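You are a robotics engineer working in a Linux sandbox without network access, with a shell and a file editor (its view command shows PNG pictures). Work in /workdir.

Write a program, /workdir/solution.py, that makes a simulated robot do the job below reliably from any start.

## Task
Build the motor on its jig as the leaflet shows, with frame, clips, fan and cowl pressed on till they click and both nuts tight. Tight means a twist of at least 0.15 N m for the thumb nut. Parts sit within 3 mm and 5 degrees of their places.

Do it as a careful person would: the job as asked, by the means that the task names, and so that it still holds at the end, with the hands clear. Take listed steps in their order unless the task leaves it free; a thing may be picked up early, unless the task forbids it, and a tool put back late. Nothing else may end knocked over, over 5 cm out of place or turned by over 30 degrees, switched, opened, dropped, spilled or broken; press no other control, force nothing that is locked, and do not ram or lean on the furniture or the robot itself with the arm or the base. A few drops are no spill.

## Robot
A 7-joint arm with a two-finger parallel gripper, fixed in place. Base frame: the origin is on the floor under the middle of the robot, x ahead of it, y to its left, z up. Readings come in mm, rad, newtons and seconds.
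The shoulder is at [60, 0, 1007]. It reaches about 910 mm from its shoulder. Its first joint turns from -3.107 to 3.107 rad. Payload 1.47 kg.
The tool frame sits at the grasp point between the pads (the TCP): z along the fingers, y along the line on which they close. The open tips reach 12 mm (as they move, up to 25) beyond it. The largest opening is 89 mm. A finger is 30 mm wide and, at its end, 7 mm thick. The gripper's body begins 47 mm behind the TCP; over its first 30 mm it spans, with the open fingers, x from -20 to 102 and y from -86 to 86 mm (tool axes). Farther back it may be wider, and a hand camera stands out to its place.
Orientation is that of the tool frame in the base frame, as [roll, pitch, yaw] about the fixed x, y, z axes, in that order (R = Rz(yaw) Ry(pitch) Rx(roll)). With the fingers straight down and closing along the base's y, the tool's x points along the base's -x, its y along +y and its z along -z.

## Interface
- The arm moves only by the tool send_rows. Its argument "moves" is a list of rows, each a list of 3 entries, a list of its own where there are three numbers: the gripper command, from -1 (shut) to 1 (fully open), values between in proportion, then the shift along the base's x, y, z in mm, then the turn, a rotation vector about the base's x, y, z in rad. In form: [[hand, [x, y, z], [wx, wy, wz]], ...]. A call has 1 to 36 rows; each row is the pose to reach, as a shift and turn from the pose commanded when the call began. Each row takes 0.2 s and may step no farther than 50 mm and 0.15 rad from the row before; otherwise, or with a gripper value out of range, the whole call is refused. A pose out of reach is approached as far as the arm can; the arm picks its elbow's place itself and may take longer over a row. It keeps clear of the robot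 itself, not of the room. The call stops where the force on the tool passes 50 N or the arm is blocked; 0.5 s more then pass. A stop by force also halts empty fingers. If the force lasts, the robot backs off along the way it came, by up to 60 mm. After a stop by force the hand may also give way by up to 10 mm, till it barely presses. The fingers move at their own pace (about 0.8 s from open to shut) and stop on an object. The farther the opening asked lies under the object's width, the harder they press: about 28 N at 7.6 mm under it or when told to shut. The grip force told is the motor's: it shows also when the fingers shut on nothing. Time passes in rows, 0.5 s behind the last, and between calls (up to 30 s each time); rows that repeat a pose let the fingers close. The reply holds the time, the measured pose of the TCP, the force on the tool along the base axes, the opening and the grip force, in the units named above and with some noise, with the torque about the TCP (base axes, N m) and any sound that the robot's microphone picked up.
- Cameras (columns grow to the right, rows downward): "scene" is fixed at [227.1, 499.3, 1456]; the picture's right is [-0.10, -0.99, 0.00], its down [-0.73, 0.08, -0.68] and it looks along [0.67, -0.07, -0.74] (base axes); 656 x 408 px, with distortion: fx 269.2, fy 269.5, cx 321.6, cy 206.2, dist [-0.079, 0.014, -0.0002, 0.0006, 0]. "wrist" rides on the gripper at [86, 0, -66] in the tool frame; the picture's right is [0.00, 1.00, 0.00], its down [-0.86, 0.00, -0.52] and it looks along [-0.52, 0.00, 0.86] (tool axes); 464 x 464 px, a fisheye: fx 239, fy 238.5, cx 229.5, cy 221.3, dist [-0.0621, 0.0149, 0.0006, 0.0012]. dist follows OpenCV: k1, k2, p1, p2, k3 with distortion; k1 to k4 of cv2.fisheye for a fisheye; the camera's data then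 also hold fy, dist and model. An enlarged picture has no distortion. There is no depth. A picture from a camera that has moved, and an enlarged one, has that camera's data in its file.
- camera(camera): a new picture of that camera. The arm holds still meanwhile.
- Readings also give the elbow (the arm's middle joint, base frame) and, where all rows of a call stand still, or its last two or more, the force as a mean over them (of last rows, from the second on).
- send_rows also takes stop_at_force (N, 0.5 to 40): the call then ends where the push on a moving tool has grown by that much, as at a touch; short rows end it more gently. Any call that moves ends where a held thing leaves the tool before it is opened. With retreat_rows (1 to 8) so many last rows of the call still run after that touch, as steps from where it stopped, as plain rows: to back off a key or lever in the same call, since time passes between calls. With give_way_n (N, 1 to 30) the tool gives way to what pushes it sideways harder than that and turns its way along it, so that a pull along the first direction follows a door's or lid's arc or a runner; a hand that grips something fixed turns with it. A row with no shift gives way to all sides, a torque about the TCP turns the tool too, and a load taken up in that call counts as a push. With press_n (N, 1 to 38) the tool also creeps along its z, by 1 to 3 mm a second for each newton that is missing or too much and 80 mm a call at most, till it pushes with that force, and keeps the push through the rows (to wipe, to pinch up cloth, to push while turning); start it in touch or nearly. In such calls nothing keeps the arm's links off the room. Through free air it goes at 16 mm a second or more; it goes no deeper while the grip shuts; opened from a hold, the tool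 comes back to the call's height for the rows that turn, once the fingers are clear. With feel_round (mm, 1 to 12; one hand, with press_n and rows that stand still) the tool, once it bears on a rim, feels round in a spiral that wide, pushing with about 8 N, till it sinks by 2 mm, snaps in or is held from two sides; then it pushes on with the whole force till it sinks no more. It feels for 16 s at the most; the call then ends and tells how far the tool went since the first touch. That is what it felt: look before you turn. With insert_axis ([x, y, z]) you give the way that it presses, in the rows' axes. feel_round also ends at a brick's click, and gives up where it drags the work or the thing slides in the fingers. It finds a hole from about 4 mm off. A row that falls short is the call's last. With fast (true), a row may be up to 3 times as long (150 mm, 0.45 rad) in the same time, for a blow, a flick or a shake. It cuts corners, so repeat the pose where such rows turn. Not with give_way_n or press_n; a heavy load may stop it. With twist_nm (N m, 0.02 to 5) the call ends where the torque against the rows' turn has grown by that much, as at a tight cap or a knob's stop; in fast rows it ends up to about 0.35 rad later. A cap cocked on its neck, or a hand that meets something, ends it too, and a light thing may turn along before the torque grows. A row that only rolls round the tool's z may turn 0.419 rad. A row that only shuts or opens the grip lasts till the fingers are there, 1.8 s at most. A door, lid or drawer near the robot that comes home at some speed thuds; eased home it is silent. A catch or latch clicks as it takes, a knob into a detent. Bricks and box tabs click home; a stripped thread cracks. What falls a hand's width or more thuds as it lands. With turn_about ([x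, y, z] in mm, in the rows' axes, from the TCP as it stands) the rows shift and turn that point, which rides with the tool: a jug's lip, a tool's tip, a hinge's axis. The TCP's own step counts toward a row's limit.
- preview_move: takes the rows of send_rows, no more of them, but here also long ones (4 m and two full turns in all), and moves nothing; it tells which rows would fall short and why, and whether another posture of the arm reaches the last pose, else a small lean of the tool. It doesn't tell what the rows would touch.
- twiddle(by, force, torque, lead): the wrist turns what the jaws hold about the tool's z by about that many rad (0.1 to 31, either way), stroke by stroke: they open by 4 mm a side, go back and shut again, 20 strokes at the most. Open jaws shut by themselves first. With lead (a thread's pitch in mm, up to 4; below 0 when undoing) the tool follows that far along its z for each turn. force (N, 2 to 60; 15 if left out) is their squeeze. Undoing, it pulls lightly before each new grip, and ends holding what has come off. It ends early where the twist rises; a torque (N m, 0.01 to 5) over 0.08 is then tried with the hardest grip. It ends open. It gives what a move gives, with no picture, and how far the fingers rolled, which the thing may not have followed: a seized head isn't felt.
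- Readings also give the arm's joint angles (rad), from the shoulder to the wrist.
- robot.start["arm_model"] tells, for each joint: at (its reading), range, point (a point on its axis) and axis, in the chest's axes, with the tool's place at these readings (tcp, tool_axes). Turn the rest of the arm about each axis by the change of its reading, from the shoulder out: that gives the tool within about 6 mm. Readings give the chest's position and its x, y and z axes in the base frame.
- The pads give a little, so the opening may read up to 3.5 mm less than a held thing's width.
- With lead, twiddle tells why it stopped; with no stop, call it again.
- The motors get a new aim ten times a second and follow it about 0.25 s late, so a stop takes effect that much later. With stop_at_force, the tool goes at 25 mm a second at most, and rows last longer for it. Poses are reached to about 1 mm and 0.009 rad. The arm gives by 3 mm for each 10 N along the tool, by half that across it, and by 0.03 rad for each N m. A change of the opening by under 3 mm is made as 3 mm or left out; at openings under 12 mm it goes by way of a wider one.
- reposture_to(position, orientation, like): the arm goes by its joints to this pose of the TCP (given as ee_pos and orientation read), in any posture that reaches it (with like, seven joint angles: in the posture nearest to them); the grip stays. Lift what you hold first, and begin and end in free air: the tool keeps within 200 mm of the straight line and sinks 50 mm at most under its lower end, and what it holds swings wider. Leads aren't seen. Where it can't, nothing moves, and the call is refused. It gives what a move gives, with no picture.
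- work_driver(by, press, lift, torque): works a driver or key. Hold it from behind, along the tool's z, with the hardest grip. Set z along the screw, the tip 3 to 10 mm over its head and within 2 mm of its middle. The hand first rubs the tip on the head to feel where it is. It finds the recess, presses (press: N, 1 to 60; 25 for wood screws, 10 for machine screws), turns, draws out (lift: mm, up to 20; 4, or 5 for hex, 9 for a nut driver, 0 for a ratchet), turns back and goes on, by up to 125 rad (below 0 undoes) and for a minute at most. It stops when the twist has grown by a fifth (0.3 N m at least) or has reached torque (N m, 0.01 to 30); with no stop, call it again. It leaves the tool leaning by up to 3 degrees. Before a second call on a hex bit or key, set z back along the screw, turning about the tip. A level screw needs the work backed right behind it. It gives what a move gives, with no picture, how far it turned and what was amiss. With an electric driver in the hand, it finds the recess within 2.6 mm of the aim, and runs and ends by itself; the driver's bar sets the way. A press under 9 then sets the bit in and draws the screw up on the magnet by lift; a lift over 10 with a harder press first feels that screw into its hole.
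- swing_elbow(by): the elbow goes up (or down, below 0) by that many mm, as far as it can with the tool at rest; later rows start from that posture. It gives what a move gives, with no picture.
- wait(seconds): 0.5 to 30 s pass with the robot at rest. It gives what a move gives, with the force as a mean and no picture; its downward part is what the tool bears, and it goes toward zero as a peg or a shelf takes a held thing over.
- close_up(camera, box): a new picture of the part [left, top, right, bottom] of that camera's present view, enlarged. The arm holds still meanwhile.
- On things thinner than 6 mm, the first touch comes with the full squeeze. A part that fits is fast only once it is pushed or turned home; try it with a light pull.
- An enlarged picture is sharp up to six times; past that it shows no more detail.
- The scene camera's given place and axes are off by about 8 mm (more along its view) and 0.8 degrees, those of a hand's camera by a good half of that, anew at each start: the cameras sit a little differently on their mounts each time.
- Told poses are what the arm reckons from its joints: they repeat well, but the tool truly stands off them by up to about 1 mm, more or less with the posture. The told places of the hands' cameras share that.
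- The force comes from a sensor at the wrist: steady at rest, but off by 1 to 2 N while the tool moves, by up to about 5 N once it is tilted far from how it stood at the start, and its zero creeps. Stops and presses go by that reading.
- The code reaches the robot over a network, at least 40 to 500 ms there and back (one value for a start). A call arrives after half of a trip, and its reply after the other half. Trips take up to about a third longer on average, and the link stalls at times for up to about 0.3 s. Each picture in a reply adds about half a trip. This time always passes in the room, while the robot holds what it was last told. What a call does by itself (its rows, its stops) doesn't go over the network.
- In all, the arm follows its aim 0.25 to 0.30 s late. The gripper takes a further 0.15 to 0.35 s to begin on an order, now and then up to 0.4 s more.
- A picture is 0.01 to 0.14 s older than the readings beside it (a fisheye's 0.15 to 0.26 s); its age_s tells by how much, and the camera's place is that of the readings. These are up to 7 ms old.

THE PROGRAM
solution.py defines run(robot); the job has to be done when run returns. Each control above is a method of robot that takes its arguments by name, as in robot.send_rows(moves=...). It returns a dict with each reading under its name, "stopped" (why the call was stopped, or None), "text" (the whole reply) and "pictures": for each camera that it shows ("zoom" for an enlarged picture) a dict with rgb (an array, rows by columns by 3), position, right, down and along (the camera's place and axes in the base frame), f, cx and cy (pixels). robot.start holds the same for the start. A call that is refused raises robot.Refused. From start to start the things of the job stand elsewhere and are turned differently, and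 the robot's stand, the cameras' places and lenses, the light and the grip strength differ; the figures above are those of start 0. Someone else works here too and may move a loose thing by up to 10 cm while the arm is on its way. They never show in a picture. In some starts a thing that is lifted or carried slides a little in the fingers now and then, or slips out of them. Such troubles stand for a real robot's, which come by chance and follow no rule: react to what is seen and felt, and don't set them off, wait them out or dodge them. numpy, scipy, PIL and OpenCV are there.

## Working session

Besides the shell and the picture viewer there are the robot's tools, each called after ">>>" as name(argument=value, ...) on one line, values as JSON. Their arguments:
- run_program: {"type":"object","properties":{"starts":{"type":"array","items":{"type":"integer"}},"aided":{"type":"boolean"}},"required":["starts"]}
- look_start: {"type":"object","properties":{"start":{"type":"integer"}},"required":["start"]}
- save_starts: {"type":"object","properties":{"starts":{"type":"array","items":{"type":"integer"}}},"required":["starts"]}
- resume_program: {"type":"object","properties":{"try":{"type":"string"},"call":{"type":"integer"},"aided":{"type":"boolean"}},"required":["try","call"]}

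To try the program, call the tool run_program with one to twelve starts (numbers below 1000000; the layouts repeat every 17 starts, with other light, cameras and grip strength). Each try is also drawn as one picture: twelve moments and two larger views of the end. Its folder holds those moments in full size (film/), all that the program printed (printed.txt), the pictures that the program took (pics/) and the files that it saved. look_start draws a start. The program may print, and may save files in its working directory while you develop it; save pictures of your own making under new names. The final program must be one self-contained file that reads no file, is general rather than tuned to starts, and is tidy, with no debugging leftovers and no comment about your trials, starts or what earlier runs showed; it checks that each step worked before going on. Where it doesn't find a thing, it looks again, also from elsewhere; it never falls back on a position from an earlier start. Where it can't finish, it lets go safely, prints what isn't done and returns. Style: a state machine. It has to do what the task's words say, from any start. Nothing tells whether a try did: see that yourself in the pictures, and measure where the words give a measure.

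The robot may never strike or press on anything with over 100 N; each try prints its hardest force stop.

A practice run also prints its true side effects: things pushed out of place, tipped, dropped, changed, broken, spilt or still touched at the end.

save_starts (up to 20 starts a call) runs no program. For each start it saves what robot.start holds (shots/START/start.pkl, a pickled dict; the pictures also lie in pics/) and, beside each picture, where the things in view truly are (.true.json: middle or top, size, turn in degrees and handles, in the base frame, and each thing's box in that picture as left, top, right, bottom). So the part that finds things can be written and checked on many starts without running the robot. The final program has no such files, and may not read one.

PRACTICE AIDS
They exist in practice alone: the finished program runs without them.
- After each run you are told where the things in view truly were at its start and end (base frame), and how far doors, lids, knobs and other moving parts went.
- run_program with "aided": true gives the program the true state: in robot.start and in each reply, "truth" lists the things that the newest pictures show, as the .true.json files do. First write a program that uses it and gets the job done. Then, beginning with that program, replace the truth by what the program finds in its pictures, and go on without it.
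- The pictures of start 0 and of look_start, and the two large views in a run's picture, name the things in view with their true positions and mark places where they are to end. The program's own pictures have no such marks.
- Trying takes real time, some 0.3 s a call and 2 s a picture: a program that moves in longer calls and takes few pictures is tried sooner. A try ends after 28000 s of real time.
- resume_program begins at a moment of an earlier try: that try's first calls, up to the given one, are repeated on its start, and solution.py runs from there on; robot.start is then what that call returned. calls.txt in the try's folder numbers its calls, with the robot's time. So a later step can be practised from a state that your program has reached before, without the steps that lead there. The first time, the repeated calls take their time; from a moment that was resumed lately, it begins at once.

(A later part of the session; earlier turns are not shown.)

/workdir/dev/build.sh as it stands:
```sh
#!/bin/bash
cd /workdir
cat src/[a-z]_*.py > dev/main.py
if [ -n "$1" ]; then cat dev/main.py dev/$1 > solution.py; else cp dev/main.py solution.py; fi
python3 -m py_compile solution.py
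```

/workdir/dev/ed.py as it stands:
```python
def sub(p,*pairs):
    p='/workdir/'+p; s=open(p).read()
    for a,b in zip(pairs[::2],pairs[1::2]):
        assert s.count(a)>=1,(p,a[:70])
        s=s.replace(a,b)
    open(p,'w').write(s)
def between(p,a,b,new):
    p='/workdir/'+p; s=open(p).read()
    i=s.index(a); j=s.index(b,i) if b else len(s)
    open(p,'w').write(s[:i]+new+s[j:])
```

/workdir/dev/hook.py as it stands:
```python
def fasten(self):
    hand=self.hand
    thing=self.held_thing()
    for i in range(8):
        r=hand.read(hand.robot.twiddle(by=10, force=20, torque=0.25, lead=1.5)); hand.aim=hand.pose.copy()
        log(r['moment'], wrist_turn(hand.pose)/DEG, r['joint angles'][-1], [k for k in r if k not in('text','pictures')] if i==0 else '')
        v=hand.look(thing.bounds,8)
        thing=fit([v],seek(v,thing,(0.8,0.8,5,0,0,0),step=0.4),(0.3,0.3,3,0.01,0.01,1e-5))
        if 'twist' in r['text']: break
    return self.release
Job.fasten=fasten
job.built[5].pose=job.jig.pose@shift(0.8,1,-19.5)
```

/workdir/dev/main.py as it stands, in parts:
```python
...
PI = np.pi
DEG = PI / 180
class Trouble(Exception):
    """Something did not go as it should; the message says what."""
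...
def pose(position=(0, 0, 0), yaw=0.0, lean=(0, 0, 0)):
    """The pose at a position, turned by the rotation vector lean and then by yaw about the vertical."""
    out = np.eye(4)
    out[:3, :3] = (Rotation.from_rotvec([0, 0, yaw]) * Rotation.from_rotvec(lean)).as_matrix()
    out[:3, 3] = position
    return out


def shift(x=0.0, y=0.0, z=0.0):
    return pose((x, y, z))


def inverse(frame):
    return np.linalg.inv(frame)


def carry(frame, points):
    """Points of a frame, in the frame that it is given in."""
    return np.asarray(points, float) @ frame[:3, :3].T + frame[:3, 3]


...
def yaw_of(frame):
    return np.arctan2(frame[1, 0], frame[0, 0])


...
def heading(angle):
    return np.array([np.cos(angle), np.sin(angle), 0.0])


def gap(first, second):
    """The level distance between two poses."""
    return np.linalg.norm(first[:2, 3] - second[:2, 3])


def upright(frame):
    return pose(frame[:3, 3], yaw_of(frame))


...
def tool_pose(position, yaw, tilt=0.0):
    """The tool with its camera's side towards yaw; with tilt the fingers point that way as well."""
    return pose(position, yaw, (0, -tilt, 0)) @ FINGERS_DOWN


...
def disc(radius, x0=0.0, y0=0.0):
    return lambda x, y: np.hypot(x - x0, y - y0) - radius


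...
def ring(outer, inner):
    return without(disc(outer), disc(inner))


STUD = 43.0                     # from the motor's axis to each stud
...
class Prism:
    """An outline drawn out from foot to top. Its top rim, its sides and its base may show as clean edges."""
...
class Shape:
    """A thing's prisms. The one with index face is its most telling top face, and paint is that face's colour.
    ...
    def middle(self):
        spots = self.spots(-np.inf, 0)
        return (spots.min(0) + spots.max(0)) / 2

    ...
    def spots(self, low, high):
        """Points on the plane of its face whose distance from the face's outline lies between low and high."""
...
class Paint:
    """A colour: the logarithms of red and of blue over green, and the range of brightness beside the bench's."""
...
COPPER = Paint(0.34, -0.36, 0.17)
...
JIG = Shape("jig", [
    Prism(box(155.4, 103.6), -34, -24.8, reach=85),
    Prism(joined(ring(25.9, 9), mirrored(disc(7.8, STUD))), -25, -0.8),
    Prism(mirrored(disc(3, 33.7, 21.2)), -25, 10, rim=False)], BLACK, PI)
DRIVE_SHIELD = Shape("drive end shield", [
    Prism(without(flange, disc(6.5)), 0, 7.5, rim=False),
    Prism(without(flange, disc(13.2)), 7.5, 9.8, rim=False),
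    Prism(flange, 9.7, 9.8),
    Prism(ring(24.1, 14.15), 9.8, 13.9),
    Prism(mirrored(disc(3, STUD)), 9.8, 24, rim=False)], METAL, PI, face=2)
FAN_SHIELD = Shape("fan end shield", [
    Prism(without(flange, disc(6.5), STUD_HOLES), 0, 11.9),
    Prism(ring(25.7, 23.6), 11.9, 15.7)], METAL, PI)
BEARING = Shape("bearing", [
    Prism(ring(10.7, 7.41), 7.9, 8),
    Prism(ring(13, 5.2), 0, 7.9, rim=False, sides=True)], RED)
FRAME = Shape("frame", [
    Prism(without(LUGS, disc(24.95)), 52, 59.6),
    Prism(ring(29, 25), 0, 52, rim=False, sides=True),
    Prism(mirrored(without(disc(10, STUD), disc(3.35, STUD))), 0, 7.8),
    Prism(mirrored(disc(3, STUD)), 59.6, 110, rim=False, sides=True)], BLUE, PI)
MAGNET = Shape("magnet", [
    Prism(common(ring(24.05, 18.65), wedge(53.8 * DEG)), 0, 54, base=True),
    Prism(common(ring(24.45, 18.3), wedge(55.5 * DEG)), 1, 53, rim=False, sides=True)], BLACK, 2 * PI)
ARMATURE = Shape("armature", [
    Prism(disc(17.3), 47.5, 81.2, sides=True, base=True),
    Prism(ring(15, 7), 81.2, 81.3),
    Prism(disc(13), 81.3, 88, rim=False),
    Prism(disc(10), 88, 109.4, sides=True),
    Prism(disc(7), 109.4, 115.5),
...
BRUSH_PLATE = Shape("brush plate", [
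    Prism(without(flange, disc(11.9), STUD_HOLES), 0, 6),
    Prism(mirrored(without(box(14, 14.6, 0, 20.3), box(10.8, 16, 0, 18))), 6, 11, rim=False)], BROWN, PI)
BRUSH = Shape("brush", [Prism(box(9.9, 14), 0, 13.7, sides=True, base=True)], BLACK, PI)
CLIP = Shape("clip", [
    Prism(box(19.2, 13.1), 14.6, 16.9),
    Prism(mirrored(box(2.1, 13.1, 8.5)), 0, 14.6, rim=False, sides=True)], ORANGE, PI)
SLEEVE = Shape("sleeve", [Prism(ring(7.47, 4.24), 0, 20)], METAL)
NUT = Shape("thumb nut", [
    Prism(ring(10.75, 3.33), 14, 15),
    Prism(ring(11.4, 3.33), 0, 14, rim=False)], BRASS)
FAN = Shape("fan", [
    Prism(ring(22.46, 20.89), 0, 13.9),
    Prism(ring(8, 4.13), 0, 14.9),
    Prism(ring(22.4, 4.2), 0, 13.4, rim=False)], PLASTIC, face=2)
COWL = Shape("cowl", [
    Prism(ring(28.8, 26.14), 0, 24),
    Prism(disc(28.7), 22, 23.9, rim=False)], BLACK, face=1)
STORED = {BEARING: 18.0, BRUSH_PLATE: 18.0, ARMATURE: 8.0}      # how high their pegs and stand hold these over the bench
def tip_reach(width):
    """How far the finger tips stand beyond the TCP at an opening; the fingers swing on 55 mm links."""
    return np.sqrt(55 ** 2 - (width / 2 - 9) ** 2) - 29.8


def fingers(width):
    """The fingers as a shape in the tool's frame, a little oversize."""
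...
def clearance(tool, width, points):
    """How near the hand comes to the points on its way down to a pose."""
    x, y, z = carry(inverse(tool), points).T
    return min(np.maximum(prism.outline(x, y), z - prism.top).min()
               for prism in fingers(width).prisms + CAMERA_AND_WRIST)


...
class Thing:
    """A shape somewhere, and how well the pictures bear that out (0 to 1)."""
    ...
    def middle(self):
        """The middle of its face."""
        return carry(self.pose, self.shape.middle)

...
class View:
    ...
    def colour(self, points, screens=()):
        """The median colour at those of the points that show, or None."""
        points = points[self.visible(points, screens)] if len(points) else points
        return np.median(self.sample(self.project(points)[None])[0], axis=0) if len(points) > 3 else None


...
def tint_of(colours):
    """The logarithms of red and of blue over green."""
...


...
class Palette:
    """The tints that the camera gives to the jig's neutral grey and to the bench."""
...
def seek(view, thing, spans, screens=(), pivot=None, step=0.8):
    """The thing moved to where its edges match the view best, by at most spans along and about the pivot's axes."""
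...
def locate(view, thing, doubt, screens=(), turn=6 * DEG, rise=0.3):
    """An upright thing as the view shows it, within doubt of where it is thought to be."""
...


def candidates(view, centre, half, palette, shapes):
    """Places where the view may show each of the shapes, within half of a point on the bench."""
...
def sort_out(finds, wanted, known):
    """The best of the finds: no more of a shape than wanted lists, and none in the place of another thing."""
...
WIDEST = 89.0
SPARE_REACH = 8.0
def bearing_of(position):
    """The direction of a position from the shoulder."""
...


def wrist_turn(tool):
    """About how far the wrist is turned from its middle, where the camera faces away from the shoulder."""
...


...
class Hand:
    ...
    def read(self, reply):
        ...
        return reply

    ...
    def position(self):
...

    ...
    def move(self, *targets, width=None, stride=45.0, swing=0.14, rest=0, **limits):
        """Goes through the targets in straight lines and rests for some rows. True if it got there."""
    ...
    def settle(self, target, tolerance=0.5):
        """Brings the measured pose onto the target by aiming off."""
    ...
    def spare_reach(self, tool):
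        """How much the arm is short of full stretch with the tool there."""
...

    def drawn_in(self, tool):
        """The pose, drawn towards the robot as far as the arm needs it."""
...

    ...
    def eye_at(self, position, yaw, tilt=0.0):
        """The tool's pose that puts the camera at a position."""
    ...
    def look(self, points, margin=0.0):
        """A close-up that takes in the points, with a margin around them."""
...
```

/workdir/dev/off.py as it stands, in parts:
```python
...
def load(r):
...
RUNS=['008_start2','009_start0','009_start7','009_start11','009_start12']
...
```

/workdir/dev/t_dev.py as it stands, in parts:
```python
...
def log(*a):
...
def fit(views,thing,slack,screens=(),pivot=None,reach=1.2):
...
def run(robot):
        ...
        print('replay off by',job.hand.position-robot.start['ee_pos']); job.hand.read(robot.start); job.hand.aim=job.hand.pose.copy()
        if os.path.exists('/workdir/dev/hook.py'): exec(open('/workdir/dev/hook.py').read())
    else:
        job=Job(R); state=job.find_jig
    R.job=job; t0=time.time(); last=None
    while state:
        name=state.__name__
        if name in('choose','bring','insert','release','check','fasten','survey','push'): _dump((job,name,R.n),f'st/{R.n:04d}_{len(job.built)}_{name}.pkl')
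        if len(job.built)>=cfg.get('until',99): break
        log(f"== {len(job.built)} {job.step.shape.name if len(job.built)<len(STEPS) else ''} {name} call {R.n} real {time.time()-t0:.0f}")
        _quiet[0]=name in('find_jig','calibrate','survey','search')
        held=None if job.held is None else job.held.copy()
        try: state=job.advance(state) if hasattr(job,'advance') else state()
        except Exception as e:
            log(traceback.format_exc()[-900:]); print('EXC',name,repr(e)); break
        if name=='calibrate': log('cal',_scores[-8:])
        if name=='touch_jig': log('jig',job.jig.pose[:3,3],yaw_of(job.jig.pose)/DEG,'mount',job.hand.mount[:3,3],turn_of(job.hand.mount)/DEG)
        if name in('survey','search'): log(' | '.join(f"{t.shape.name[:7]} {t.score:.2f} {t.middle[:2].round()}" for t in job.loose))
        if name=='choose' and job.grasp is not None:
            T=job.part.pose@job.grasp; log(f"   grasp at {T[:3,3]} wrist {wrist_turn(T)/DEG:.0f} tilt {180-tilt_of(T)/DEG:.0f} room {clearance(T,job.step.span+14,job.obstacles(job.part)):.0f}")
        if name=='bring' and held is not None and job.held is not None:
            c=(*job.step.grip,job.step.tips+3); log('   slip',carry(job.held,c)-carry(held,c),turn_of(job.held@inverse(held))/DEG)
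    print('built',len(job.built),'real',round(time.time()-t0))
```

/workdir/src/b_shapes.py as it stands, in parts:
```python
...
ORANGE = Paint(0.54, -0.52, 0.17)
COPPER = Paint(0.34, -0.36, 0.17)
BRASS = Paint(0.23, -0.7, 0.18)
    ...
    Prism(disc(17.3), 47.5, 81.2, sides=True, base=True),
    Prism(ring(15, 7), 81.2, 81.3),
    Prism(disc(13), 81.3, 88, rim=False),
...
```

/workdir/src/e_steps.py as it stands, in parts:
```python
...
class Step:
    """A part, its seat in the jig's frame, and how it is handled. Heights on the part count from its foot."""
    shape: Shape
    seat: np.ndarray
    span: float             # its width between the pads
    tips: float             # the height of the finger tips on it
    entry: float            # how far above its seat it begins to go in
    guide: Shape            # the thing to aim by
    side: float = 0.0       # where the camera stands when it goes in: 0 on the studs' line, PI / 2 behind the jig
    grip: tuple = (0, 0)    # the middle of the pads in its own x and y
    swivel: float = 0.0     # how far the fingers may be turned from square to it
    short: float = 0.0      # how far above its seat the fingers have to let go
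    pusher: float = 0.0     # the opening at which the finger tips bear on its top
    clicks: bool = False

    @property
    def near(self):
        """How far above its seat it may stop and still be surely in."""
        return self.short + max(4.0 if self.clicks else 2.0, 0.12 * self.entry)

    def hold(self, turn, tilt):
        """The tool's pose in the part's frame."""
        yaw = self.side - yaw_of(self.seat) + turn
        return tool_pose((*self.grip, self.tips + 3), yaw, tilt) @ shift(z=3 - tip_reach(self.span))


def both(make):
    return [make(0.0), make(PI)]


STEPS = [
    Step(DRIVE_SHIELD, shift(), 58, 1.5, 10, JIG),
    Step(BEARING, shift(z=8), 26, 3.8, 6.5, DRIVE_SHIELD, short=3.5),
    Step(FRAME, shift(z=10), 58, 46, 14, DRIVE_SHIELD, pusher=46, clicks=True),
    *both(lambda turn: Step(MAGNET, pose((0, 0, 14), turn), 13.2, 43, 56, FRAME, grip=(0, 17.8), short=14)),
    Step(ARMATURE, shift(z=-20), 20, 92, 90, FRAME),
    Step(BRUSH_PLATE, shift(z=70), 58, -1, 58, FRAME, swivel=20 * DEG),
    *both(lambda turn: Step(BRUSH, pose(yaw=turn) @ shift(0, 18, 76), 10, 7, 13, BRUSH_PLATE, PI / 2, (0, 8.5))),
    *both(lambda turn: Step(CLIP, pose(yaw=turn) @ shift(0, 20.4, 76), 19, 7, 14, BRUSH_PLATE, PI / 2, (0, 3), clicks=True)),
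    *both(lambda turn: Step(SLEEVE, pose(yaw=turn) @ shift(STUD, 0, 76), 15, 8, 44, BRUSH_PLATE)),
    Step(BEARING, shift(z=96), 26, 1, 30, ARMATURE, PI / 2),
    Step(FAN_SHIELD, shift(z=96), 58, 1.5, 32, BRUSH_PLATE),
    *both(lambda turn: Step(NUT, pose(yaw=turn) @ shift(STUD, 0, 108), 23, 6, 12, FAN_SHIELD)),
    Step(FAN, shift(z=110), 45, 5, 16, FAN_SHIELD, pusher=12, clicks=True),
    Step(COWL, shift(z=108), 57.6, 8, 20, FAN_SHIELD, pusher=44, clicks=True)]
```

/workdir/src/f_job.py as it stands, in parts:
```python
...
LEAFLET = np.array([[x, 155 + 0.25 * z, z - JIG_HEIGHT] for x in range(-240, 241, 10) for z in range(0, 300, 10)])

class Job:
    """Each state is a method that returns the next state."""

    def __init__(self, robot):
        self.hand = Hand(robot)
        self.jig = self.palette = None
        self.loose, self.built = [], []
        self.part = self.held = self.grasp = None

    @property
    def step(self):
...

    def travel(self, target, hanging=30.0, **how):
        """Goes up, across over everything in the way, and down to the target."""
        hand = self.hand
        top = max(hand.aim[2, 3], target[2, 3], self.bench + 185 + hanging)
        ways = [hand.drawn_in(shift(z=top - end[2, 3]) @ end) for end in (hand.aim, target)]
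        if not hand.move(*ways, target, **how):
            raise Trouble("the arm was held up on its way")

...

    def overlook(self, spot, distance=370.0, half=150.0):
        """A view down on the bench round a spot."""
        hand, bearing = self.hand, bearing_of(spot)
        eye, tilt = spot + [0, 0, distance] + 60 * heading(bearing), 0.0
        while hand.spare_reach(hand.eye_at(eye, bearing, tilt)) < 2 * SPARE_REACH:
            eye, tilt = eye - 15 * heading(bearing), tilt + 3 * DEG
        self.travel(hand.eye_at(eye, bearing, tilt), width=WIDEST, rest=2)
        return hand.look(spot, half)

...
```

```bash
cd /workdir/dev; grep -E "#37[4-7]" ../runs/019*/log.txt | cut -c1-200; rm hook.py; python3 - <<'EOF'
from ed import *
between('src/e_steps.py','STEPS = [',None,'''STEPS = [
    Step(DRIVE_SHIELD, shift(), 58, 1.5, 10, JIG, pusher=30),
    Step(BEARING, shift(z=8), 26, 3.8, 6.5, DRIVE_SHIELD, short=3.5, pusher=10),
    Step(FRAME, shift(z=10), 58, 46, 14, DRIVE_SHIELD, pusher=46, clicks=True),
    *both(lambda turn: Step(MAGNET, turn @ shift(z=14), 13.2, 43, 56, FRAME, grip=(0, 17.8), short=14)),
    Step(ARMATURE, shift(z=-20), 20, 94, 90, FRAME),
    Step(BRUSH_PLATE, shift(z=70), 58, -1, 56, FRAME, swivel=20 * DEG, pusher=36),
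    *both(lambda turn: Step(BRUSH, turn @ shift(0, 18, 76), 10, 7, 14, BRUSH_PLATE, PI / 2, (0, 8.5))),
    *both(lambda turn: Step(CLIP, turn @ shift(0, 20.4, 76), 19, 7, 14, BRUSH_PLATE, PI / 2, (0, 3), clicks=True)),
    *both(lambda turn: Step(SLEEVE, turn @ shift(STUD, 0, 76), 15, 8, 44, BRUSH_PLATE, pusher=9)),
    Step(BEARING, shift(z=96), 26, 1, 30, ARMATURE, PI / 2, pusher=14),
    Step(FAN_SHIELD, shift(z=96), 58, 1.5, 30, BRUSH_PLATE, pusher=30),
    *both(lambda turn: Step(NUT, turn @ shift(STUD, 0, 108), 23, 6.5, 12, FAN_SHIELD, short=6)),
    Step(FAN, shift(z=110), 45, 5, 16, ARMATURE, pusher=11, clicks=True),
    Step(COWL, shift(z=108), 57.6, 8, 18, FAN_SHIELD, pusher=44, clicks=True)]


''')
sub('src/e_steps.py','return [make(0.0), make(PI)]','return [make(pose()), make(pose(yaw=PI))]')
between('src/f_job.py','    def overlook(',None,'''    # ----------------------------------------------------------------------------- finding the parts

    def overlook(self, spot, distance):
        """A view down on the bench round a spot."""
        hand, bearing = self.hand, bearing_of(spot)
        eye, tilt = spot + [0, 0, distance] + 60 * heading(bearing), 0.0
        while hand.spare_reach(hand.eye_at(eye, bearing, tilt)) < 2 * SPARE_REACH:
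            eye, tilt = eye - 15 * heading(bearing), tilt + 3 * DEG
        self.travel(hand.eye_at(eye, bearing, tilt), width=WIDEST, rest=2)
        return hand.look(spot, 150)

    def scan(self, spots):
        """Looks round the spots for the parts whose places are not known. Each further try looks from elsewhere."""
        missing = [step.shape for step in STEPS[len(self.built):]]
        for thing in self.loose:
            missing.remove(thing.shape)
        aside = 30 * min(self.setbacks, 1) * heading(2.4 * self.setbacks)
        finds = []
        for spot in spots:
            spot = np.r_[spot[:2], self.bench] + aside
            finds += candidates(self.overlook(spot, 370), spot, 200, self.palette, dict.fromkeys(missing))
        found = sort_out(finds, missing, self.motor + self.loose)
        self.loose += found
        return found

    def survey(self):
        """Searches the whole bench, on both sides of the jig."""
        self.scan(carry(self.jig.pose, [(x, y, 0) for x, y in BENCH_SPOTS]))
        return self.choose

    def search(self):
        """Looks for the part near where it last was."""
        if self.part in self.loose:
            self.loose.remove(self.part)
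        found = self.scan([self.last_seen])
        return self.choose if any(thing.shape is self.step.shape for thing in found) else self.survey

    # --------------------------------------------------------------------------------- taking a part

    def obstacles(self, part):
        others = [thing.cloud for thing in self.motor + self.loose if thing is not part]
        return np.vstack(others + [carry(self.jig.pose, LEAFLET)])

    def plan_grasp(self, part):
        """The cost, the part's turn and the hold of the best way to take a part."""
        step, hand, points = self.step, self.hand, self.obstacles(part)
        points = points[np.linalg.norm((points - part.middle)[:, :2], axis=1) < 220]
        twins = np.arange(0, 2 * PI, part.shape.period or 15 * DEG)
        turns = {0.0, step.swivel, -step.swivel} | ({PI} if part.shape.period == 2 * PI else set())
        options = []
        for twin, turn in product(twins, turns):
            for tilt in np.arange(0, 37, 2) * DEG:
                hold = step.hold(turn, tilt)
                taking, placing = upright(part.pose) @ pose(yaw=twin) @ hold, self.jig.pose @ step.seat @ hold
                if hand.spare_reach(taking) > SPARE_REACH:
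                    twist = max(abs(wrist_turn(taking)), abs(wrist_turn(placing)))
                    room = clearance(taking, step.span + 14, points) if len(points) else np.inf
                    cost = 4 * max(10 - room, 0) + tilt / DEG + 3 * twist + 100 * max(twist - 140 * DEG, 0)
                    options.append((cost, twin, hold))
                    break
        return min(options, key=lambda option: option[0], default=(np.inf, 0.0, None))

    def choose(self):
        """Picks the handiest of the loose parts that the step calls for."""
        plans = [(*self.plan_grasp(thing), thing) for thing in self.loose if thing.shape is self.step.shape]
        _, twin, self.grasp, self.part = min(plans, key=lambda plan: plan[0], default=(0, 0, None, None))
        if self.grasp is None:
            raise Trouble(f"no {self.step.shape.name} is to be seen within reach")
        self.part.pose = upright(self.part.pose) @ pose(yaw=twin)
        self.last_seen = self.part.middle
        return self.approach

    def approach(self):
        """Hovers over the part and measures it from there."""
        hand, step, part = self.hand, self.step, self.part
        hover = self.grasp @ shift(z=-(part.shape.height - step.tips + 14))
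        self.travel(part.pose @ hover, width=step.span + 14, rest=4)
        for _ in range(2):
            seen = locate(hand.look(part.bounds, 8), part, 6)
            if seen.score < 0.5:
                raise Trouble(f"the {part.shape.name} is not where it was")
            moved, part.pose = gap(seen.pose, part.pose), upright(seen.pose)
            hand.settle(part.pose @ hover, 0.8)
            if moved < 3:
                break
        return self.pick

    def pick(self):
        """Goes down on the part, grips it and lifts it."""
        hand, step, part = self.hand, self.step, self.part
        target = part.pose @ self.grasp
        hand.move(shift(*(target[:3, 3] - hand.position)) @ hand.aim, stride=5, rest=2, stop_at_force=6)
        if np.linalg.norm(hand.position - target[:3, 3]) > 2.5:
            raise Trouble(f"the fingers met something on their way to the {part.shape.name}")
        hand.grip(0)
        if not -4.5 < hand.width - step.span < 2:
            raise Trouble(f"the fingers did not close on the {part.shape.name}")
        local = inverse(hand.pose) @ part.pose
        self.held = shift(y=-carry(local, (*step.grip, step.tips + 3))[1]) @ local
        self.loose.remove(part)
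        if not hand.move(shift(z=50 if part.shape is ARMATURE else 20) @ hand.aim, stride=8):
            raise Trouble(f"the {part.shape.name} did not come up with the fingers")
        return self.bring

    # -------------------------------------------------------------------------------- fitting a part

    @property
    def held_thing(self):
        return Thing(self.step.shape, self.hand.pose @ self.held)

    @property
    def above_seat(self):
        return self.held_thing.pose[2, 3] - self.goal[2, 3]

    def measure_held(self):
        """Measures how the part sits in the fingers."""
        view = self.hand.look(self.held_thing.bounds, 7)
        pivot = view.tool @ shift(z=tip_reach(self.step.span) - 5)
        thing = Thing(self.step.shape, view.tool @ self.held)
        slack = np.array([0.7, 0.4, 0.4, 0.007, 0.015, 0.02 if thing.shape.period else 1e-5])
        seen = fit([view], thing, slack, pivot=pivot)
        if seen.score < 0.85:
            slid = fit([view], seek(view, thing, (4, 0.8, 4, 0, 6 * DEG, 0), pivot=pivot), 2 * slack, pivot=pivot)
            seen = slid if slid.score > seen.score + 0.12 else seen
        if seen.score < 0.3:
            raise Trouble(f"the {thing.shape.name} does not show in the fingers")
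        self.held = inverse(view.tool) @ seen.pose

    def base_of(self, guide):
        """The jig's frame as a thing that sits on it tells."""
        if guide is self.jig:
            return guide.pose
        base = guide.pose @ inverse(STEPS[self.built.index(guide)].seat)
        return base if guide.shape.period else pose(base[:3, 3], yaw_of(self.jig.pose))

    def bring(self):
        """Carries the part to the jig, to where the camera sees both the part and its seat, and measures them."""
        hand, step = self.hand, self.step
        guide = next(thing for thing in self.motor if thing.shape is step.guide)
        seat = self.base_of(guide) @ step.seat
        rise = max(step.entry + 14, self.top + 8 - seat[2, 3])
        aside = -45 * heading(yaw_of(seat @ inverse(self.held)))
        self.travel(shift(*aside[:2], rise) @ seat @ inverse(self.held), hanging=tip_reach(step.span) + step.tips,
                    stride=30, rest=4)
        self.measure_held()
        view = hand.look(guide.bounds, 4)
        screens = [thing for thing in self.motor if thing is not guide] + [self.held_thing]
        seen = locate(view, guide, 1.5, screens, turn=1.5 * DEG)
        if seen.score > 0.4:
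            guide.pose = pose((view.reading - view.tool + seen.pose)[:3, 3], yaw_of(seen.pose))
        self.goal = self.base_of(guide) @ step.seat
        return self.insert

    def insert(self):
        """Lowers the part into its seat, feeling round for it if need be."""
        hand, step = self.hand, self.step
        start = shift(z=step.entry + 4) @ self.goal @ inverse(self.held)
        if not hand.move(shift(z=hand.aim[2, 3] - start[2, 3]) @ start, start, stride=25, rest=3):
            raise Trouble(f"the {step.shape.name} did not get over its seat")
        hand.settle(start)
        hand.sounds.clear()
        self.presses = 0
        hand.move(shift(z=step.short - 1.5 - self.above_seat) @ hand.aim, stride=4, rest=1, stop_at_force=5)
        if self.holding and self.above_seat > step.near:
            hand.move(rest=2, press_n=10, feel_round=3, insert_axis=[0, 0, -1])
        if self.holding and step.clicks and not hand.clicked:
            hand.move(shift(z=-8 - self.above_seat) @ hand.aim, stride=1, rest=2, stop_at_force=15)
        if self.holding and self.above_seat > step.near:
            raise Trouble(f"the {step.shape.name} does not go in")
        return self.release

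    def release(self):
        """Lets go and draws the fingers up."""
        hand, step = self.hand, self.step
        self.held = None
        hand.grip(step.span + 8)
        hand.move(shift(z=max(step.entry - step.short, step.shape.height - step.tips) + 12) @ hand.aim, stride=10)
        return self.press if step.clicks and not hand.clicked else self.check

    def press(self):
        """Pushes the part home with the finger tips."""
        hand, step = self.hand, self.step
        self.presses += 1
        top = step.shape.height if step.shape is ARMATURE else step.shape.face.top
        x, y, z = carry(self.goal, (*step.grip, top))
        touch = tool_pose((x, y, z + tip_reach(step.pusher)), yaw_of(self.jig.pose) + step.side)
        clear = shift(z=max(step.entry, self.top - z, step.shape.height - top) + 10) @ touch
        hand.move(shift(z=max(hand.aim[2, 3] - clear[2, 3], 0)) @ clear, clear, width=step.pusher, rest=3)
        hand.move(shift(z=-2) @ touch, stride=4, stop_at_force=4)
        for force in (24, 36) if step.clicks else (10,):
            if not hand.clicked:
                hand.move(rest=10, press_n=force)
        hand.move(shift(z=clear[2, 3] - hand.aim[2, 3]) @ hand.aim, stride=10)
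        return self.check

    def inspect(self, thing):
        """A thing on the jig as two close-ups show it, one aslant and one from straight above."""
        hand, yaw = self.hand, yaw_of(self.jig.pose) + PI / 2 * (self.setbacks % 2)
        top = max(self.top, thing.pose[2, 3] + thing.shape.height)
        views = []
        for aside in (80, 0):
            eye = np.r_[thing.middle[:2], max(top + 105, thing.middle[2] + 130)] + aside * heading(yaw)
            tool = hand.eye_at(eye, yaw)
            hand.move(shift(z=max(tool[2, 3] - hand.aim[2, 3], 0)) @ hand.aim)
            hand.move(tool, width=WIDEST, rest=4)
            views.append(hand.look(thing.bounds, 8))
        turns = thing.shape.period > 0
        near = seek(views[1], thing, (2.4, 2.4, 0, 0, 0, 3 * DEG * turns), self.motor)
        near = seek(views[0], near, (0, 0, 8, 0, 0, 0), self.motor)
        return fit(views, near, (2, 2, 3, 0.02, 0.02, 0.05 * turns + 1e-5), self.motor)

    def check(self):
        """Sees whether the part sits where it belongs."""
        step, name = self.step, self.step.shape.name
        self.part = seen = self.inspect(Thing(step.shape, self.goal))
        self.last_seen = seen.middle
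        if seen.score < 0.35:
            raise Trouble(f"the {name} does not show in its seat")
        proud = seen.pose[2, 3] - self.goal[2, 3]
        if step.shape is NUT:
            return self.fasten
        if proud > 2.5 or step.clicks and not self.hand.clicked:
            if self.presses < 2:
                return self.press
            raise Trouble(f"the {name} does not go home")
        return self.count_in

    def fasten(self):
        """Grips the nut upright and runs it down its stud, stroke by stroke, until it is tight."""
        hand, step, nut = self.hand, self.step, self.part
        for _ in range(8):
            grip = tool_pose(nut.pose[:3, 3] + [0, 0, step.tips + tip_reach(step.span)], yaw_of(self.jig.pose))
            hand.move(shift(z=max(hand.aim[2, 3] - grip[2, 3], 0)) @ grip, width=step.span + 12, rest=2)
            hand.move(grip, stride=15, rest=2)
            hand.settle(grip)
            reply = hand.read(hand.robot.twiddle(by=16, force=20, torque=NUT_TORQUE, lead=0.9))
            hand.aim = hand.pose.copy()
            hand.grip(step.span + 12)
            view = hand.look(nut.bounds, 8)
            seen = fit([view], seek(view, nut, (0.8, 0.8, 4, 0, 0, 0), step=0.4), (0.3, 0.3, 3, 0.01, 0.01, 1e-5))
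            if seen.score < 0.5:
                raise Trouble("the nut does not show on its stud")
            nut.pose = upright(seen.pose)
            if "torque asked" in reply["text"] and nut.pose[2, 3] < self.goal[2, 3] + 1.8:
                hand.move(shift(z=30) @ hand.aim, stride=10)
                return self.count_in
        raise Trouble("the nut does not get tight")

    def count_in(self):
        """Notes the part as fitted and goes on to the next step."""
        self.built.append(Thing(self.part.shape, pose((*self.part.pose[:2, 3], self.goal[2, 3]), yaw_of(self.part.pose))))
        self.part, self.setbacks = None, 0
        return self.choose if len(self.built) < len(STEPS) else self.withdraw

    # ---------------------------------------------------------------------------- setbacks and ending

    @property
    def holding(self):
        return self.held is not None and self.hand.width > self.step.span - 6

    def advance(self, state):
        """Runs one state and returns the next."""
        try:
            return state()
        except (Trouble, self.hand.robot.Refused) as trouble:
            self.setbacks += 1
            self.trouble = str(trouble)
            if state in (self.put_back, self.withdraw):
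                return self.withdraw if state == self.put_back else None
            if self.setbacks > MOST_SETBACKS:
                return self.put_back if self.holding else self.withdraw
            return self.recover if self.built or self.loose else self.find_jig

    def recover(self):
        """Tries again with the part if the fingers still have it, or else goes looking for it."""
        hand = self.hand
        hand.aim = hand.pose.copy()
        if self.holding:
            return self.bring
        if self.held is not None:
            self.last_seen, self.held = hand.position.copy(), None
        hand.grip(max(hand.width + 6, self.step.span + 8))
        return self.search if self.part else self.survey

    def put_back(self):
        """Sets the part down where it was taken from."""
        hand, place = self.hand, self.part.pose @ inverse(self.held)
        self.travel(shift(z=60) @ place, hanging=tip_reach(self.step.span) + self.step.tips, stride=30)
        hand.move(place, stride=4, rest=1, stop_at_force=5)
        return self.withdraw

    def withdraw(self):
        """Opens the fingers, lifts the hand clear and says what is left undone."""
        hand = self.hand
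        undone = [step.shape.name for step in STEPS[len(self.built):]]
        print(f"Not done: {', '.join(undone)} ({self.trouble})." if undone else "The motor is built.")
        hand.grip(hand.width + 8)
        hand.move(shift(z=120) @ hand.aim if self.jig is None else
                  hand.drawn_in(shift(z=max(self.bench + 320 - hand.aim[2, 3], 0)) @ hand.aim), stride=25, rest=2)


def run(robot):
    job = Job(robot)
    state = job.find_jig
    while state:
        state = job.advance(state)


''')
sub('src/f_job.py','''

class Job:''','''BENCH_SPOTS = (330, -90), (300, 70), (100, 70), (110, -90), (-110, -90), (-100, 70), (-300, 70), (-330, -90)
NUT_TORQUE = 0.22       # N m
MOST_SETBACKS = 6       # in one step


class Job:''','''        self.part = self.held = self.grasp = None
''','''        self.part = self.last_seen = None           # the part in work, and the place to look for it
        self.grasp = self.held = None               # the tool's pose on the part as planned, the part's in the tool
        self.goal = None                            # the part's seat as measured
        self.presses = self.setbacks = 0
        self.trouble = ""
''','''    def travel(self''','''    @property
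    def top(self):
        """The height of the motor's top so far."""
        return max(thing.pose[2, 3] + thing.shape.height for thing in self.motor)

    def travel(self''')
sub('dev/t_dev.py',"        if name=='calibrate'","""        if job.setbacks>sb:
            log('!! SETBACK',name,job.trouble); print(f'setback step {len(job.built)} {name} call {R.n}: {job.trouble}')
        if name=='calibrate'""","        held=None if","        sb=job.setbacks\n        held=None if",
 "if name=='choose' and job.grasp is not None:","if name=='choose' and job.grasp is not None:\n            log('   joints',np.array(job.hand.reply['joint angles']))",
 "    print('built'","    print('built'","if len(job.built)>=cfg.get('until',99): break","if len(job.built)>=cfg.get('until',99) and name=='choose': break")
EOF
echo '{"until":99}' > cfg.json; ./build.sh t_dev.py; python3 x3.py 2>&1 | tail -12 | cut -c1-250
```

```text
   #374 7 {'stop': 6} t967 p[123.7 -33.5  -5.1] F[ 0.   1.2 -0.1] w58.7
   #375 2  t970 p[123.9 -33.5  -4.8] F[ 0.1  1.2 -0.3] w44.9
   #376 3  t971 p[124.  -33.2  15.1] F[-0.1  1.   0. ] w44.9
   #377 16  t974 p[102.  -27.3 180.3] F[ 0.   1.1 -0.2] w0.0 heard: thud stopped in row 7: the held thing left the tool; the commanded pose is now the measured one
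008_start2 19 1 19
   drive e 0.92 e1 | thumb n 0.92 e111 | fan end 0.90 e1 | sleeve 0.89 e1 | clip 0.89 e0 | sleeve 0.88 e1 | clip 0.88 e1 | thumb n 0.88 e1 | fan 0.86 e-1 | cowl 0.83 e-1 | magnet 0.82 e1 | bearing 0.79 e0 | magnet 0.77 e1 | brush 0.76 e1 | bearing 0.
009_start0 19 1 19
   fan 0.90 e-1 | sleeve 0.86 e0 | drive e 0.85 e0 | clip 0.84 e1 | thumb n 0.82 e133 | cowl 0.82 e-1 | magnet 0.79 e1 | brush 0.79 e1 | brush p 0.77 e1 | sleeve 0.76 e0 | fan end 0.76 e0 | thumb n 0.75 e0 | brush 0.75 e1 | clip 0.72 e1 | bearing 0.7
009_start7 18 1 19
   sleeve 0.96 e1 | drive e 0.96 e1 | fan 0.91 e-1 | sleeve 0.91 e1 | fan end 0.89 e1 | brush 0.87 e1 | magnet 0.86 e1 | clip 0.86 e1 | cowl 0.86 e-1 | bearing 0.84 e1 | thumb n 0.82 e116 | clip 0.81 e1 | brush p 0.80 e1 | thumb n 0.78 e1 | brush 0.7
009_start11 18 1 18
   fan 0.90 e-1 | drive e 0.87 e1 | clip 0.84 e1 | thumb n 0.83 e106 | fan end 0.82 e1 | sleeve 0.81 e1 | sleeve 0.80 e1 | clip 0.79 e1 | cowl 0.77 e-1 | brush p 0.77 e1 | brush 0.75 e1 | thumb n 0.74 e1 | brush 0.71 e2 | magnet 0.70 e1 | bearing 0.6
009_start12 18 1 19
   drive e 0.93 e1 | clip 0.93 e1 | fan end 0.91 e1 | sleeve 0.88 e0 | sleeve 0.87 e1 | thumb n 0.87 e1 | fan 0.86 e-1 | thumb n 0.86 e135 | cowl 0.86 e-1 | brush 0.83 e0 | clip 0.82 e0 | brush p 0.80 e1 | magnet 0.78 e1 | brush 0.75 e1 | bearing 0.7
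```

```bash
cd /workdir/dev; cat x3.py; python3 x3.py 2>&1 | awk '{ if ($0 ~ /^0/) print; else print substr($0, length($0)-130) }'
```

```text
from off import *
WANT=[DRIVE_SHIELD,FAN_SHIELD,FRAME,ARMATURE,BRUSH_PLATE,FAN,COWL]+[BEARING,MAGNET,BRUSH,CLIP,SLEEVE,NUT]*2
for r in RUNS:
    d,views,cal=load(r); s=int(r.split('start')[1])
    J=Thing(JIG,d['J']); bench=J.pose[2,3]-34
    grey=np.median([tint_of(v.colour(carry(J.pose,np.array([[x,y,-24] for x in range(-60,61,10) for y in (-42,-36,36,42)])),[J])) for v in cal],0)
    b=np.median([tint_of(c) for c in [v.colour(carry(J.pose,JIG.spots(8,20))+[0,0,-10],[J]) for v in cal] if c is not None],0)
    pal=Palette(grey,b); T=truth(s); t0=time.time()
    finds=[]
    for (c,*_),v in zip(d['views'],views):
        finds+=candidates(v,(c[0],c[1],bench),200,pal,set(WANT))
    t1=time.time()
    ch=sort_out(finds,WANT,[J])
    print(r,round(t1-t0),round(time.time()-t1),len(ch))
    o=[]
    for t in ch:
        e=min([gap(x.pose,t.pose) for x in T if x.shape is t.shape] or [-1])
        o.append(f'{t.shape.name[:7]} {t.score:.2f} e{e:.0f}')
    print('  ',' | '.join(o))
008_start2 20 1 19
ring 0.79 e0 | magnet 0.77 e1 | brush 0.76 e1 | bearing 0.70 e1 | brush p 0.69 e1 | brush 0.66 e0 | frame 0.53 e1 | armatur 0.39 e1
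009_start0 20 2 19
umb n 0.75 e0 | brush 0.75 e1 | clip 0.72 e1 | bearing 0.71 e0 | bearing 0.70 e1 | magnet 0.66 e1 | frame 0.49 e1 | armatur 0.37 e0
009_start7 19 1 19
ip 0.81 e1 | brush p 0.80 e1 | thumb n 0.78 e1 | brush 0.78 e1 | bearing 0.75 e1 | magnet 0.69 e1 | frame 0.52 e1 | armatur 0.39 e1
009_start11 19 2 18
ush 0.75 e1 | thumb n 0.74 e1 | brush 0.71 e2 | magnet 0.70 e1 | bearing 0.65 e1 | magnet 0.65 e1 | bearing 0.64 e1 | frame 0.58 e1
009_start12 19 1 19
h p 0.80 e1 | magnet 0.78 e1 | brush 0.75 e1 | bearing 0.71 e0 | bearing 0.70 e0 | magnet 0.68 e1 | frame 0.55 e1 | armatur 0.42 e1
```

```bash
cd /workdir/dev; cat > y6.py <<'EOF'
from off import *
import main
def arm(face,paint,z=81.3,rim=True):
    return Shape("armature", [
    Prism(disc(17.3), 47.5, 81.2, sides=True, base=True),
    Prism(face, 81.2, z,rim=rim),
    Prism(disc(13), 81.3, 88, rim=False),
    Prism(disc(10), 88, 109.4, sides=True),
    Prism(disc(7), 109.4, 115.5),
    Prism(disc(5), 115.5, 129.1, sides=True),
    Prism(disc(4), 129.1, 144.7, sides=True),
    Prism(disc(2.8), 144.7, 146),
    Prism(disc(5), 0, 47.5, rim=False)], paint, face=1)
VAR={'now':ARMATURE,'disc15':arm(disc(15),COPPER),'ring-norim':arm(ring(14.5,8),COPPER,rim=False),'wide':arm(ring(14.5,8),Paint(0.4,-0.36,0.25),rim=False),'wide-disc':arm(disc(15),Paint(0.4,-0.36,0.25))}
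for a in VAR.values(): main.STORED[a]=8.0
for r in RUNS:
    d,views,cal=load(r); s=int(r.split('start')[1])
    J=Thing(JIG,d['J']); bench=J.pose[2,3]-34
    grey=np.median([tint_of(v.colour(carry(J.pose,np.array([[x,y,-24] for x in range(-60,61,10) for y in (-42,-36,36,42)])),[J])) for v in cal],0)
    b=np.median([tint_of(c) for c in [v.colour(carry(J.pose,JIG.spots(8,20))+[0,0,-10],[J]) for v in cal] if c is not None],0)
    pal=Palette(grey,b); T=pose((400,520,748))
    finds=[]
    for (c,*_),v in zip(d['views'],views):
        finds+=candidates(v,(c[0],c[1],bench),200,pal,list(VAR.values()))
    o=[]
    for k,a in VAR.items():
        good=[(t.score,locate(v,t,1+0.08*146).score) for t,v in finds if t.shape is a and gap(t.pose,T)<8]
        bad=[t.score*np.sqrt(locate(v,t,1+0.08*146).score) for t,v in finds if t.shape is a and gap(t.pose,T)>=15]
        o.append(f"{k}: {' '.join(f'{x:.2f}/{y:.2f}' for x,y in sorted(good)[-2:])} bad {max(bad or [0]):.2f}")
    print(r,' | '.join(o))
    v=min(views,key=lambda v:np.linalg.norm(v.eye[:2]-T[:2,3])); t=locate(v,Thing(ARMATURE,T),2)
    sp=carry(t.pose,np.array([[r*np.cos(a),r*np.sin(a),83] for r in (12,13,14) for a in np.arange(0,6.3,.2)])); c=v.colour(sp,[t]); print('  tint',tint_of(c)-grey if c is not None else None)
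EOF
python3 y6.py
```

```text
008_start2 now: 0.44/0.77 0.44/0.69 bad 0.13 | disc15: 0.59/0.69 0.61/0.77 bad 0.18 | ring-norim: 0.53/0.77 0.57/0.68 bad 0.19 | wide: 0.63/0.77 0.68/0.68 bad 0.26 | wide-disc: 0.70/0.69 0.70/0.77 bad 0.23
  tint [ 0.45 -0.28]
009_start0 now: 0.37/0.81 0.40/0.83 bad 0.18 | disc15: 0.57/0.83 0.57/0.81 bad 0.24 | ring-norim: 0.54/0.80 0.55/0.85 bad 0.24 | wide: 0.63/0.80 0.66/0.85 bad 0.27 | wide-disc: 0.67/0.81 0.67/0.83 bad 0.28
  tint [ 0.36 -0.24]
009_start7 now: 0.42/0.81 0.44/0.79 bad 0.16 | disc15: 0.59/0.81 0.62/0.79 bad 0.24 | ring-norim: 0.59/0.83 0.62/0.80 bad 0.23 | wide: 0.68/0.80 0.69/0.83 bad 0.25 | wide-disc: 0.71/0.81 0.72/0.79 bad 0.29
  tint [ 0.33 -0.21]
009_start11 now: 0.39/0.78 0.40/0.75 bad 0.17 | disc15: 0.55/0.75 0.55/0.78 bad 0.21 | ring-norim: 0.49/0.77 0.56/0.73 bad 0.22 | wide: 0.61/0.77 0.67/0.73 bad 0.25 | wide-disc: 0.68/0.75 0.69/0.78 bad 0.27
  tint [ 0.37 -0.2 ]
009_start12 now: 0.42/0.80 0.47/0.79 bad 0.18 | disc15: 0.62/0.80 0.63/0.79 bad 0.24 | ring-norim: 0.58/0.80 0.62/0.78 bad 0.25 | wide: 0.68/0.80 0.71/0.79 bad 0.27 | wide-disc: 0.72/0.79 0.72/0.80 bad 0.28
  tint [ 0.39 -0.27]
```

```bash
cd /workdir/dev; python3 - <<'EOF'
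from ed import *
sub('src/b_shapes.py','Prism(ring(15, 7), 81.2, 81.3)','Prism(disc(15), 81.2, 81.3)','COPPER = Paint(0.34, -0.36, 0.17)','COPPER = Paint(0.38, -0.28, 0.2)')
EOF
./build.sh t_dev.py
```

```text
(no output)
```

>>> run_program(starts=[0,1,3,5])

```text
start 0: the program ran to its end; ended at 1275 s after 499 calls; force stops 0; side effects: none; picture: runs/020_start0/film.png
truly, at the start (base frame, mm): drive end shield middle [334.0, 317.0, 752.0], turned -24.0 degrees; small ball bearing middle [765.0, 197.0, 762.0], turned -45.0 degrees; small ball bearing middle [804.0, 159.0, 762.0], turned -43.0 degrees; curved magnet middle [297.0, 513.0, 767.0], turned -61.0 degrees; curved magnet middle [380.0, 438.0, 767.0], turned 177.0 degrees; small armature middle [400.0, 520.0, 821.0], turned -45.0 degrees; brush plate middle [861.0, 101.0, 764.0], turned -45.0 degrees; small carbon brush middle [577.0, 80.0, 747.0], turned -69.0 degrees; spacer sleeve middle [763.0, -39.0, 750.0], turned -66.0 degrees; small carbon brush middle [595.0, 8.0, 747.0], turned -24.0 degrees; spacer sleeve middle [747.0, -102.0, 750.0], turned -66.0 degrees; fan end shield middle [433.0, 361.0, 748.0], turned -45.0 degrees; motor frame middle [506.0, 427.0, 795.0], turned -19.0 degrees; brush clip middle [508.0, 115.0, 748.0], turned -36.0 degrees; thumb nut middle [695.0, -2.0, 747.0], turned -30.0 degrees; brush clip middle [644.0, 37.0, 748.0], turned -32.0 degrees
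truly, at the end (base frame, mm): drive end shield middle [594.0, 255.0, 786.0], turned -46.0 degrees; brush plate middle [594.0, 255.0, 850.0], turned -46.0 degrees; fan end shield middle [594.0, 255.0, 878.0], turned -46.0 degrees; motor frame middle [594.0, 255.0, 839.0], turned -46.0 degrees; thumb nut middle [624.0, 224.0, 889.0], turned -120.0 degrees; thumb nut middle [564.0, 286.0, 889.0], turned -128.0 degrees; cooling fan middle [594.0, 255.0, 891.0], turned -160.0 degrees; fan cowl middle [594.0, 255.0, 894.0], turned -85.0 degrees; leaflet middle [817.0, 447.0, 873.0], turned -50.0 degrees
setback step 0 bring call 43: the arm was held up on its way
setback step 15 bring call 367: the arm was held up on its way
The motor is built.
built 19 real 877

start 1: the program ran to its end; ended at 1146 s after 467 calls; force stops 0; side effects: none; picture: runs/020_start1/film.png
truly, at the start (base frame, mm): drive end shield middle [404.0, 265.0, 752.0], turned -58.0 degrees; small ball bearing middle [765.0, 197.0, 762.0], turned -45.0 degrees; small ball bearing middle [804.0, 158.0, 762.0], turned -45.0 degrees; curved magnet middle [314.0, 364.0, 767.0], turned -17.0 degrees; curved magnet middle [266.0, 403.0, 767.0], turned 165.0 degrees; small armature middle [400.0, 520.0, 821.0], turned -45.0 degrees; brush plate middle [861.0, 101.0, 764.0], turned -45.0 degrees; small carbon brush middle [575.0, 20.0, 747.0], turned -67.0 degrees; spacer sleeve middle [630.0, -58.0, 750.0], turned -42.0 degrees; small carbon brush middle [542.0, 54.0, 747.0], turned -39.0 degrees; spacer sleeve middle [743.0, -76.0, 750.0], turned -48.0 degrees; fan end shield middle [408.0, 385.0, 748.0], turned -46.0 degrees; motor frame middle [495.0, 436.0, 795.0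], turned -59.0 degrees; brush clip middle [593.0, 100.0, 748.0], turned -10.0 degrees; thumb nut middle [697.0, -2.0, 747.0], turned -42.0 degrees; brush clip middle [630.0, 115.0, 748.0], turned -24.0 degrees
truly, at the end (base frame, mm): drive end shield middle [595.0, 254.0, 786.0], turned 134.0 degrees; brush plate middle [595.0, 254.0, 850.0], turned -46.0 degrees; spacer sleeve middle [565.0, 285.0, 860.0], turned -20.0 degrees; fan end shield middle [595.0, 254.0, 878.0], turned 134.0 degrees; motor frame middle [595.0, 254.0, 839.0], turned -46.0 degrees; brush clip middle [610.0, 269.0, 859.0], turned 133.0 degrees; thumb nut middle [625.0, 223.0, 889.0], turned -114.0 degrees; thumb nut middle [565.0, 285.0, 889.0], turned -80.0 degrees; cooling fan middle [595.0, 254.0, 891.0], turned -73.0 degrees; fan cowl middle [595.0, 254.0, 894.0], turned -80.0 degrees; leaflet middle [751.0, 428.0, 873.0], turned -39.0 degrees
The motor is built.
built 19 real 843

start 3: the program ran to its end; ended at 234 s after 106 calls; force stops 0; side effects: none; picture: runs/020_start3/film.png
truly, at the start (base frame, mm): drive end shield middle [426.0, 229.0, 752.0], turned -41.0 degrees; small ball bearing middle [765.0, 197.0, 762.0], turned -45.0 degrees; small ball bearing middle [804.0, 158.0, 762.0], turned -45.0 degrees; curved magnet middle [326.0, 266.0, 767.0], turned -68.0 degrees; curved magnet middle [359.0, 420.0, 767.0], turned 161.0 degrees; small armature middle [400.0, 520.0, 821.0], turned -45.0 degrees; brush plate middle [861.0, 101.0, 764.0], turned -45.0 degrees; small carbon brush middle [534.0, 86.0, 747.0], turned -41.0 degrees; spacer sleeve middle [696.0, 100.0, 750.0], turned -44.0 degrees; small carbon brush middle [643.0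, 14.0, 747.0], turned -69.0 degrees; spacer sleeve middle [668.0, -13.0, 750.0], turned -73.0 degrees; fan end shield middle [488.0, 404.0, 748.0], turned -44.0 degrees; motor frame middle [605.0, 408.0, 795.0], turned -38.0 degrees; brush clip middle [541.0, 174.0, 748.0], turned -55.0 degrees; thumb nut middle [700.0, 26.0, 747.0], turned -47.0 degrees; brush clip middle [612.0, 103.0, 748.0], turned -71.0 degrees
truly, at the end (base frame, mm): drive end shield middle [442.0, 439.0, 763.0], turned 132.0 degrees; curved magnet middle [326.0, 266.0, 767.0], turned -68.0 degrees; curved magnet middle [359.0, 420.0, 767.0], turned 161.0 degrees; small armature middle [400.0, 520.0, 821.0], turned -45.0 degrees; small carbon brush middle [534.0, 86.0, 747.0], turned -41.0 degrees; small carbon brush middle [643.0, 14.0, 747.0], turned -69.0 degrees; spacer sleeve middle [668.0, -13.0, 750.0], turned -73.0 degrees; fan end shield middle [487.0, 404.0, 748.0], turned -44.0 degrees; motor frame middle [605.0, 408.0, 795.0], turned -38.0 degrees; brush clip middle [541.0, 174.0, 748.0], turned -55.0 degrees; brush clip middle [612.0, 103.0, 748.0], turned -71.0 degrees; cooling fan middle [669.0, 147.0, 747.0], turned -31.0 degrees; leaflet middle [706.0, 552.0, 873.0], turned -52.0 degrees
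setback step 0 bring call 42: the arm was held up on its way
setback step 0 approach call 47: the drive end shield is not where it was
setback step 0 approach call 52: the drive end shield is not where it was
setback step 0 approach call 57: the drive end shield is not where it was
setback step 0 approach call 78: the drive end shield is not where it was
setback step 0 approach call 83: the drive end shield is not where it was
setback step 0 approach call 104: the drive end shield is not where it was
Not done: drive end shield, bearing, frame, magnet, magnet, armature, brush plate, brush, brush, clip, clip, sleeve, sleeve, bearing, fan end shield, thumb nut, thumb nut, fan, cowl (the drive end shield is not where it was).
built 0 real 148

start 5: the program ran to its end; ended at 261 s after 117 calls; force stops 0; side effects: none; picture: runs/020_start5/film.png
truly, at the start (base frame, mm): drive end shield middle [337.0, 320.0, 752.0], turned -36.0 degrees; small ball bearing middle [765.0, 197.0, 762.0], turned -45.0 degrees; small ball bearing middle [804.0, 158.0, 762.0], turned -45.0 degrees; curved magnet middle [253.0, 429.0, 767.0], turned -28.0 degrees; curved magnet middle [396.0, 421.0, 767.0], turned 131.0 degrees; small armature middle [400.0, 520.0, 821.0], turned -45.0 degrees; brush plate middle [861.0, 101.0, 764.0], turned -45.0 degrees; small carbon brush middle [653.0, 110.0, 747.0], turned -28.0 degrees; spacer sleeve middle [695.0, 115.0, 750.0], turned -43.0 degrees; small carbon brush middle [569.0, 54.0, 747.0], turned -13.0 degrees; spacer sleeve middle [829.0, -35.0, 750.0], turned -81.0 degrees; fan end shield middle [460.0, 348.0, 748.0], turned -39.0 degrees; motor frame middle [526.0, 434.0, 795.0], turned -59.0 degrees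; brush clip middle [634.0, 144.0, 748.0], turned -54.0 degrees; thumb nut middle [693.0, 1.0, 747.0], turned -57.0 degrees; brush clip middle [679.0, 179.0, 748.0], turned -69.0 degrees
truly, at the end (base frame, mm): drive end shield middle [594.0, 254.0, 786.0], turned -45.0 degrees; small ball bearing middle [716.0, 104.0, 744.0], turned -32.0 degrees; small ball bearing middle [804.0, 158.0, 762.0], turned -45.0 degrees; curved magnet middle [253.0, 429.0, 767.0], turned -28.0 degrees; curved magnet middle [396.0, 421.0, 767.0], turned 131.0 degrees; small armature middle [400.0, 520.0, 821.0], turned -45.0 degrees; brush plate middle [861.0, 101.0, 764.0], turned -45.0 degrees; small carbon brush middle [653.0, 110.0, 747.0], turned -28.0 degrees; spacer sleeve middle [695.0, 115.0, 750.0], turned -43.0 degrees; small carbon brush middle [569.0, 54.0, 747.0], turned -13.0 degrees; spacer sleeve middle [829.0, -35.0, 750.0], turned -81.0 degrees; fan end shield middle [460.0, 348.0, 748.0], turned -39.0 degrees; motor frame middle [526.0, 434.0, 795.0], turned -59.0 degrees; brush clip middle [634.0, 144.0, 748.0], turned -54.0 degrees; thumb nut middle [693.0, 1.0, 747.0], turned -57.0 degrees; brush clip middle [679.0, 179.0, 748.0], turned -69.0 degrees
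setback step 0 bring call 42: the arm was held up on its way
setback step 1 bring call 69: the arm was held up on its way
setback step 1 approach call 90: the bearing is not where it was
setback step 1 approach call 95: the bearing is not where it was
setback step 1 approach call 100: the bearing is not where it was
setback step 1 approach call 105: the bearing is not where it was
setback step 1 approach call 110: the bearing is not where it was
setback step 1 approach call 115: the bearing is not where it was
Not done: bearing, frame, magnet, magnet, armature, brush plate, brush, brush, clip, clip, sleeve, sleeve, bearing, fan end shield, thumb nut, thumb nut, fan, cowl (the bearing is not where it was).
built 1 real 155
```

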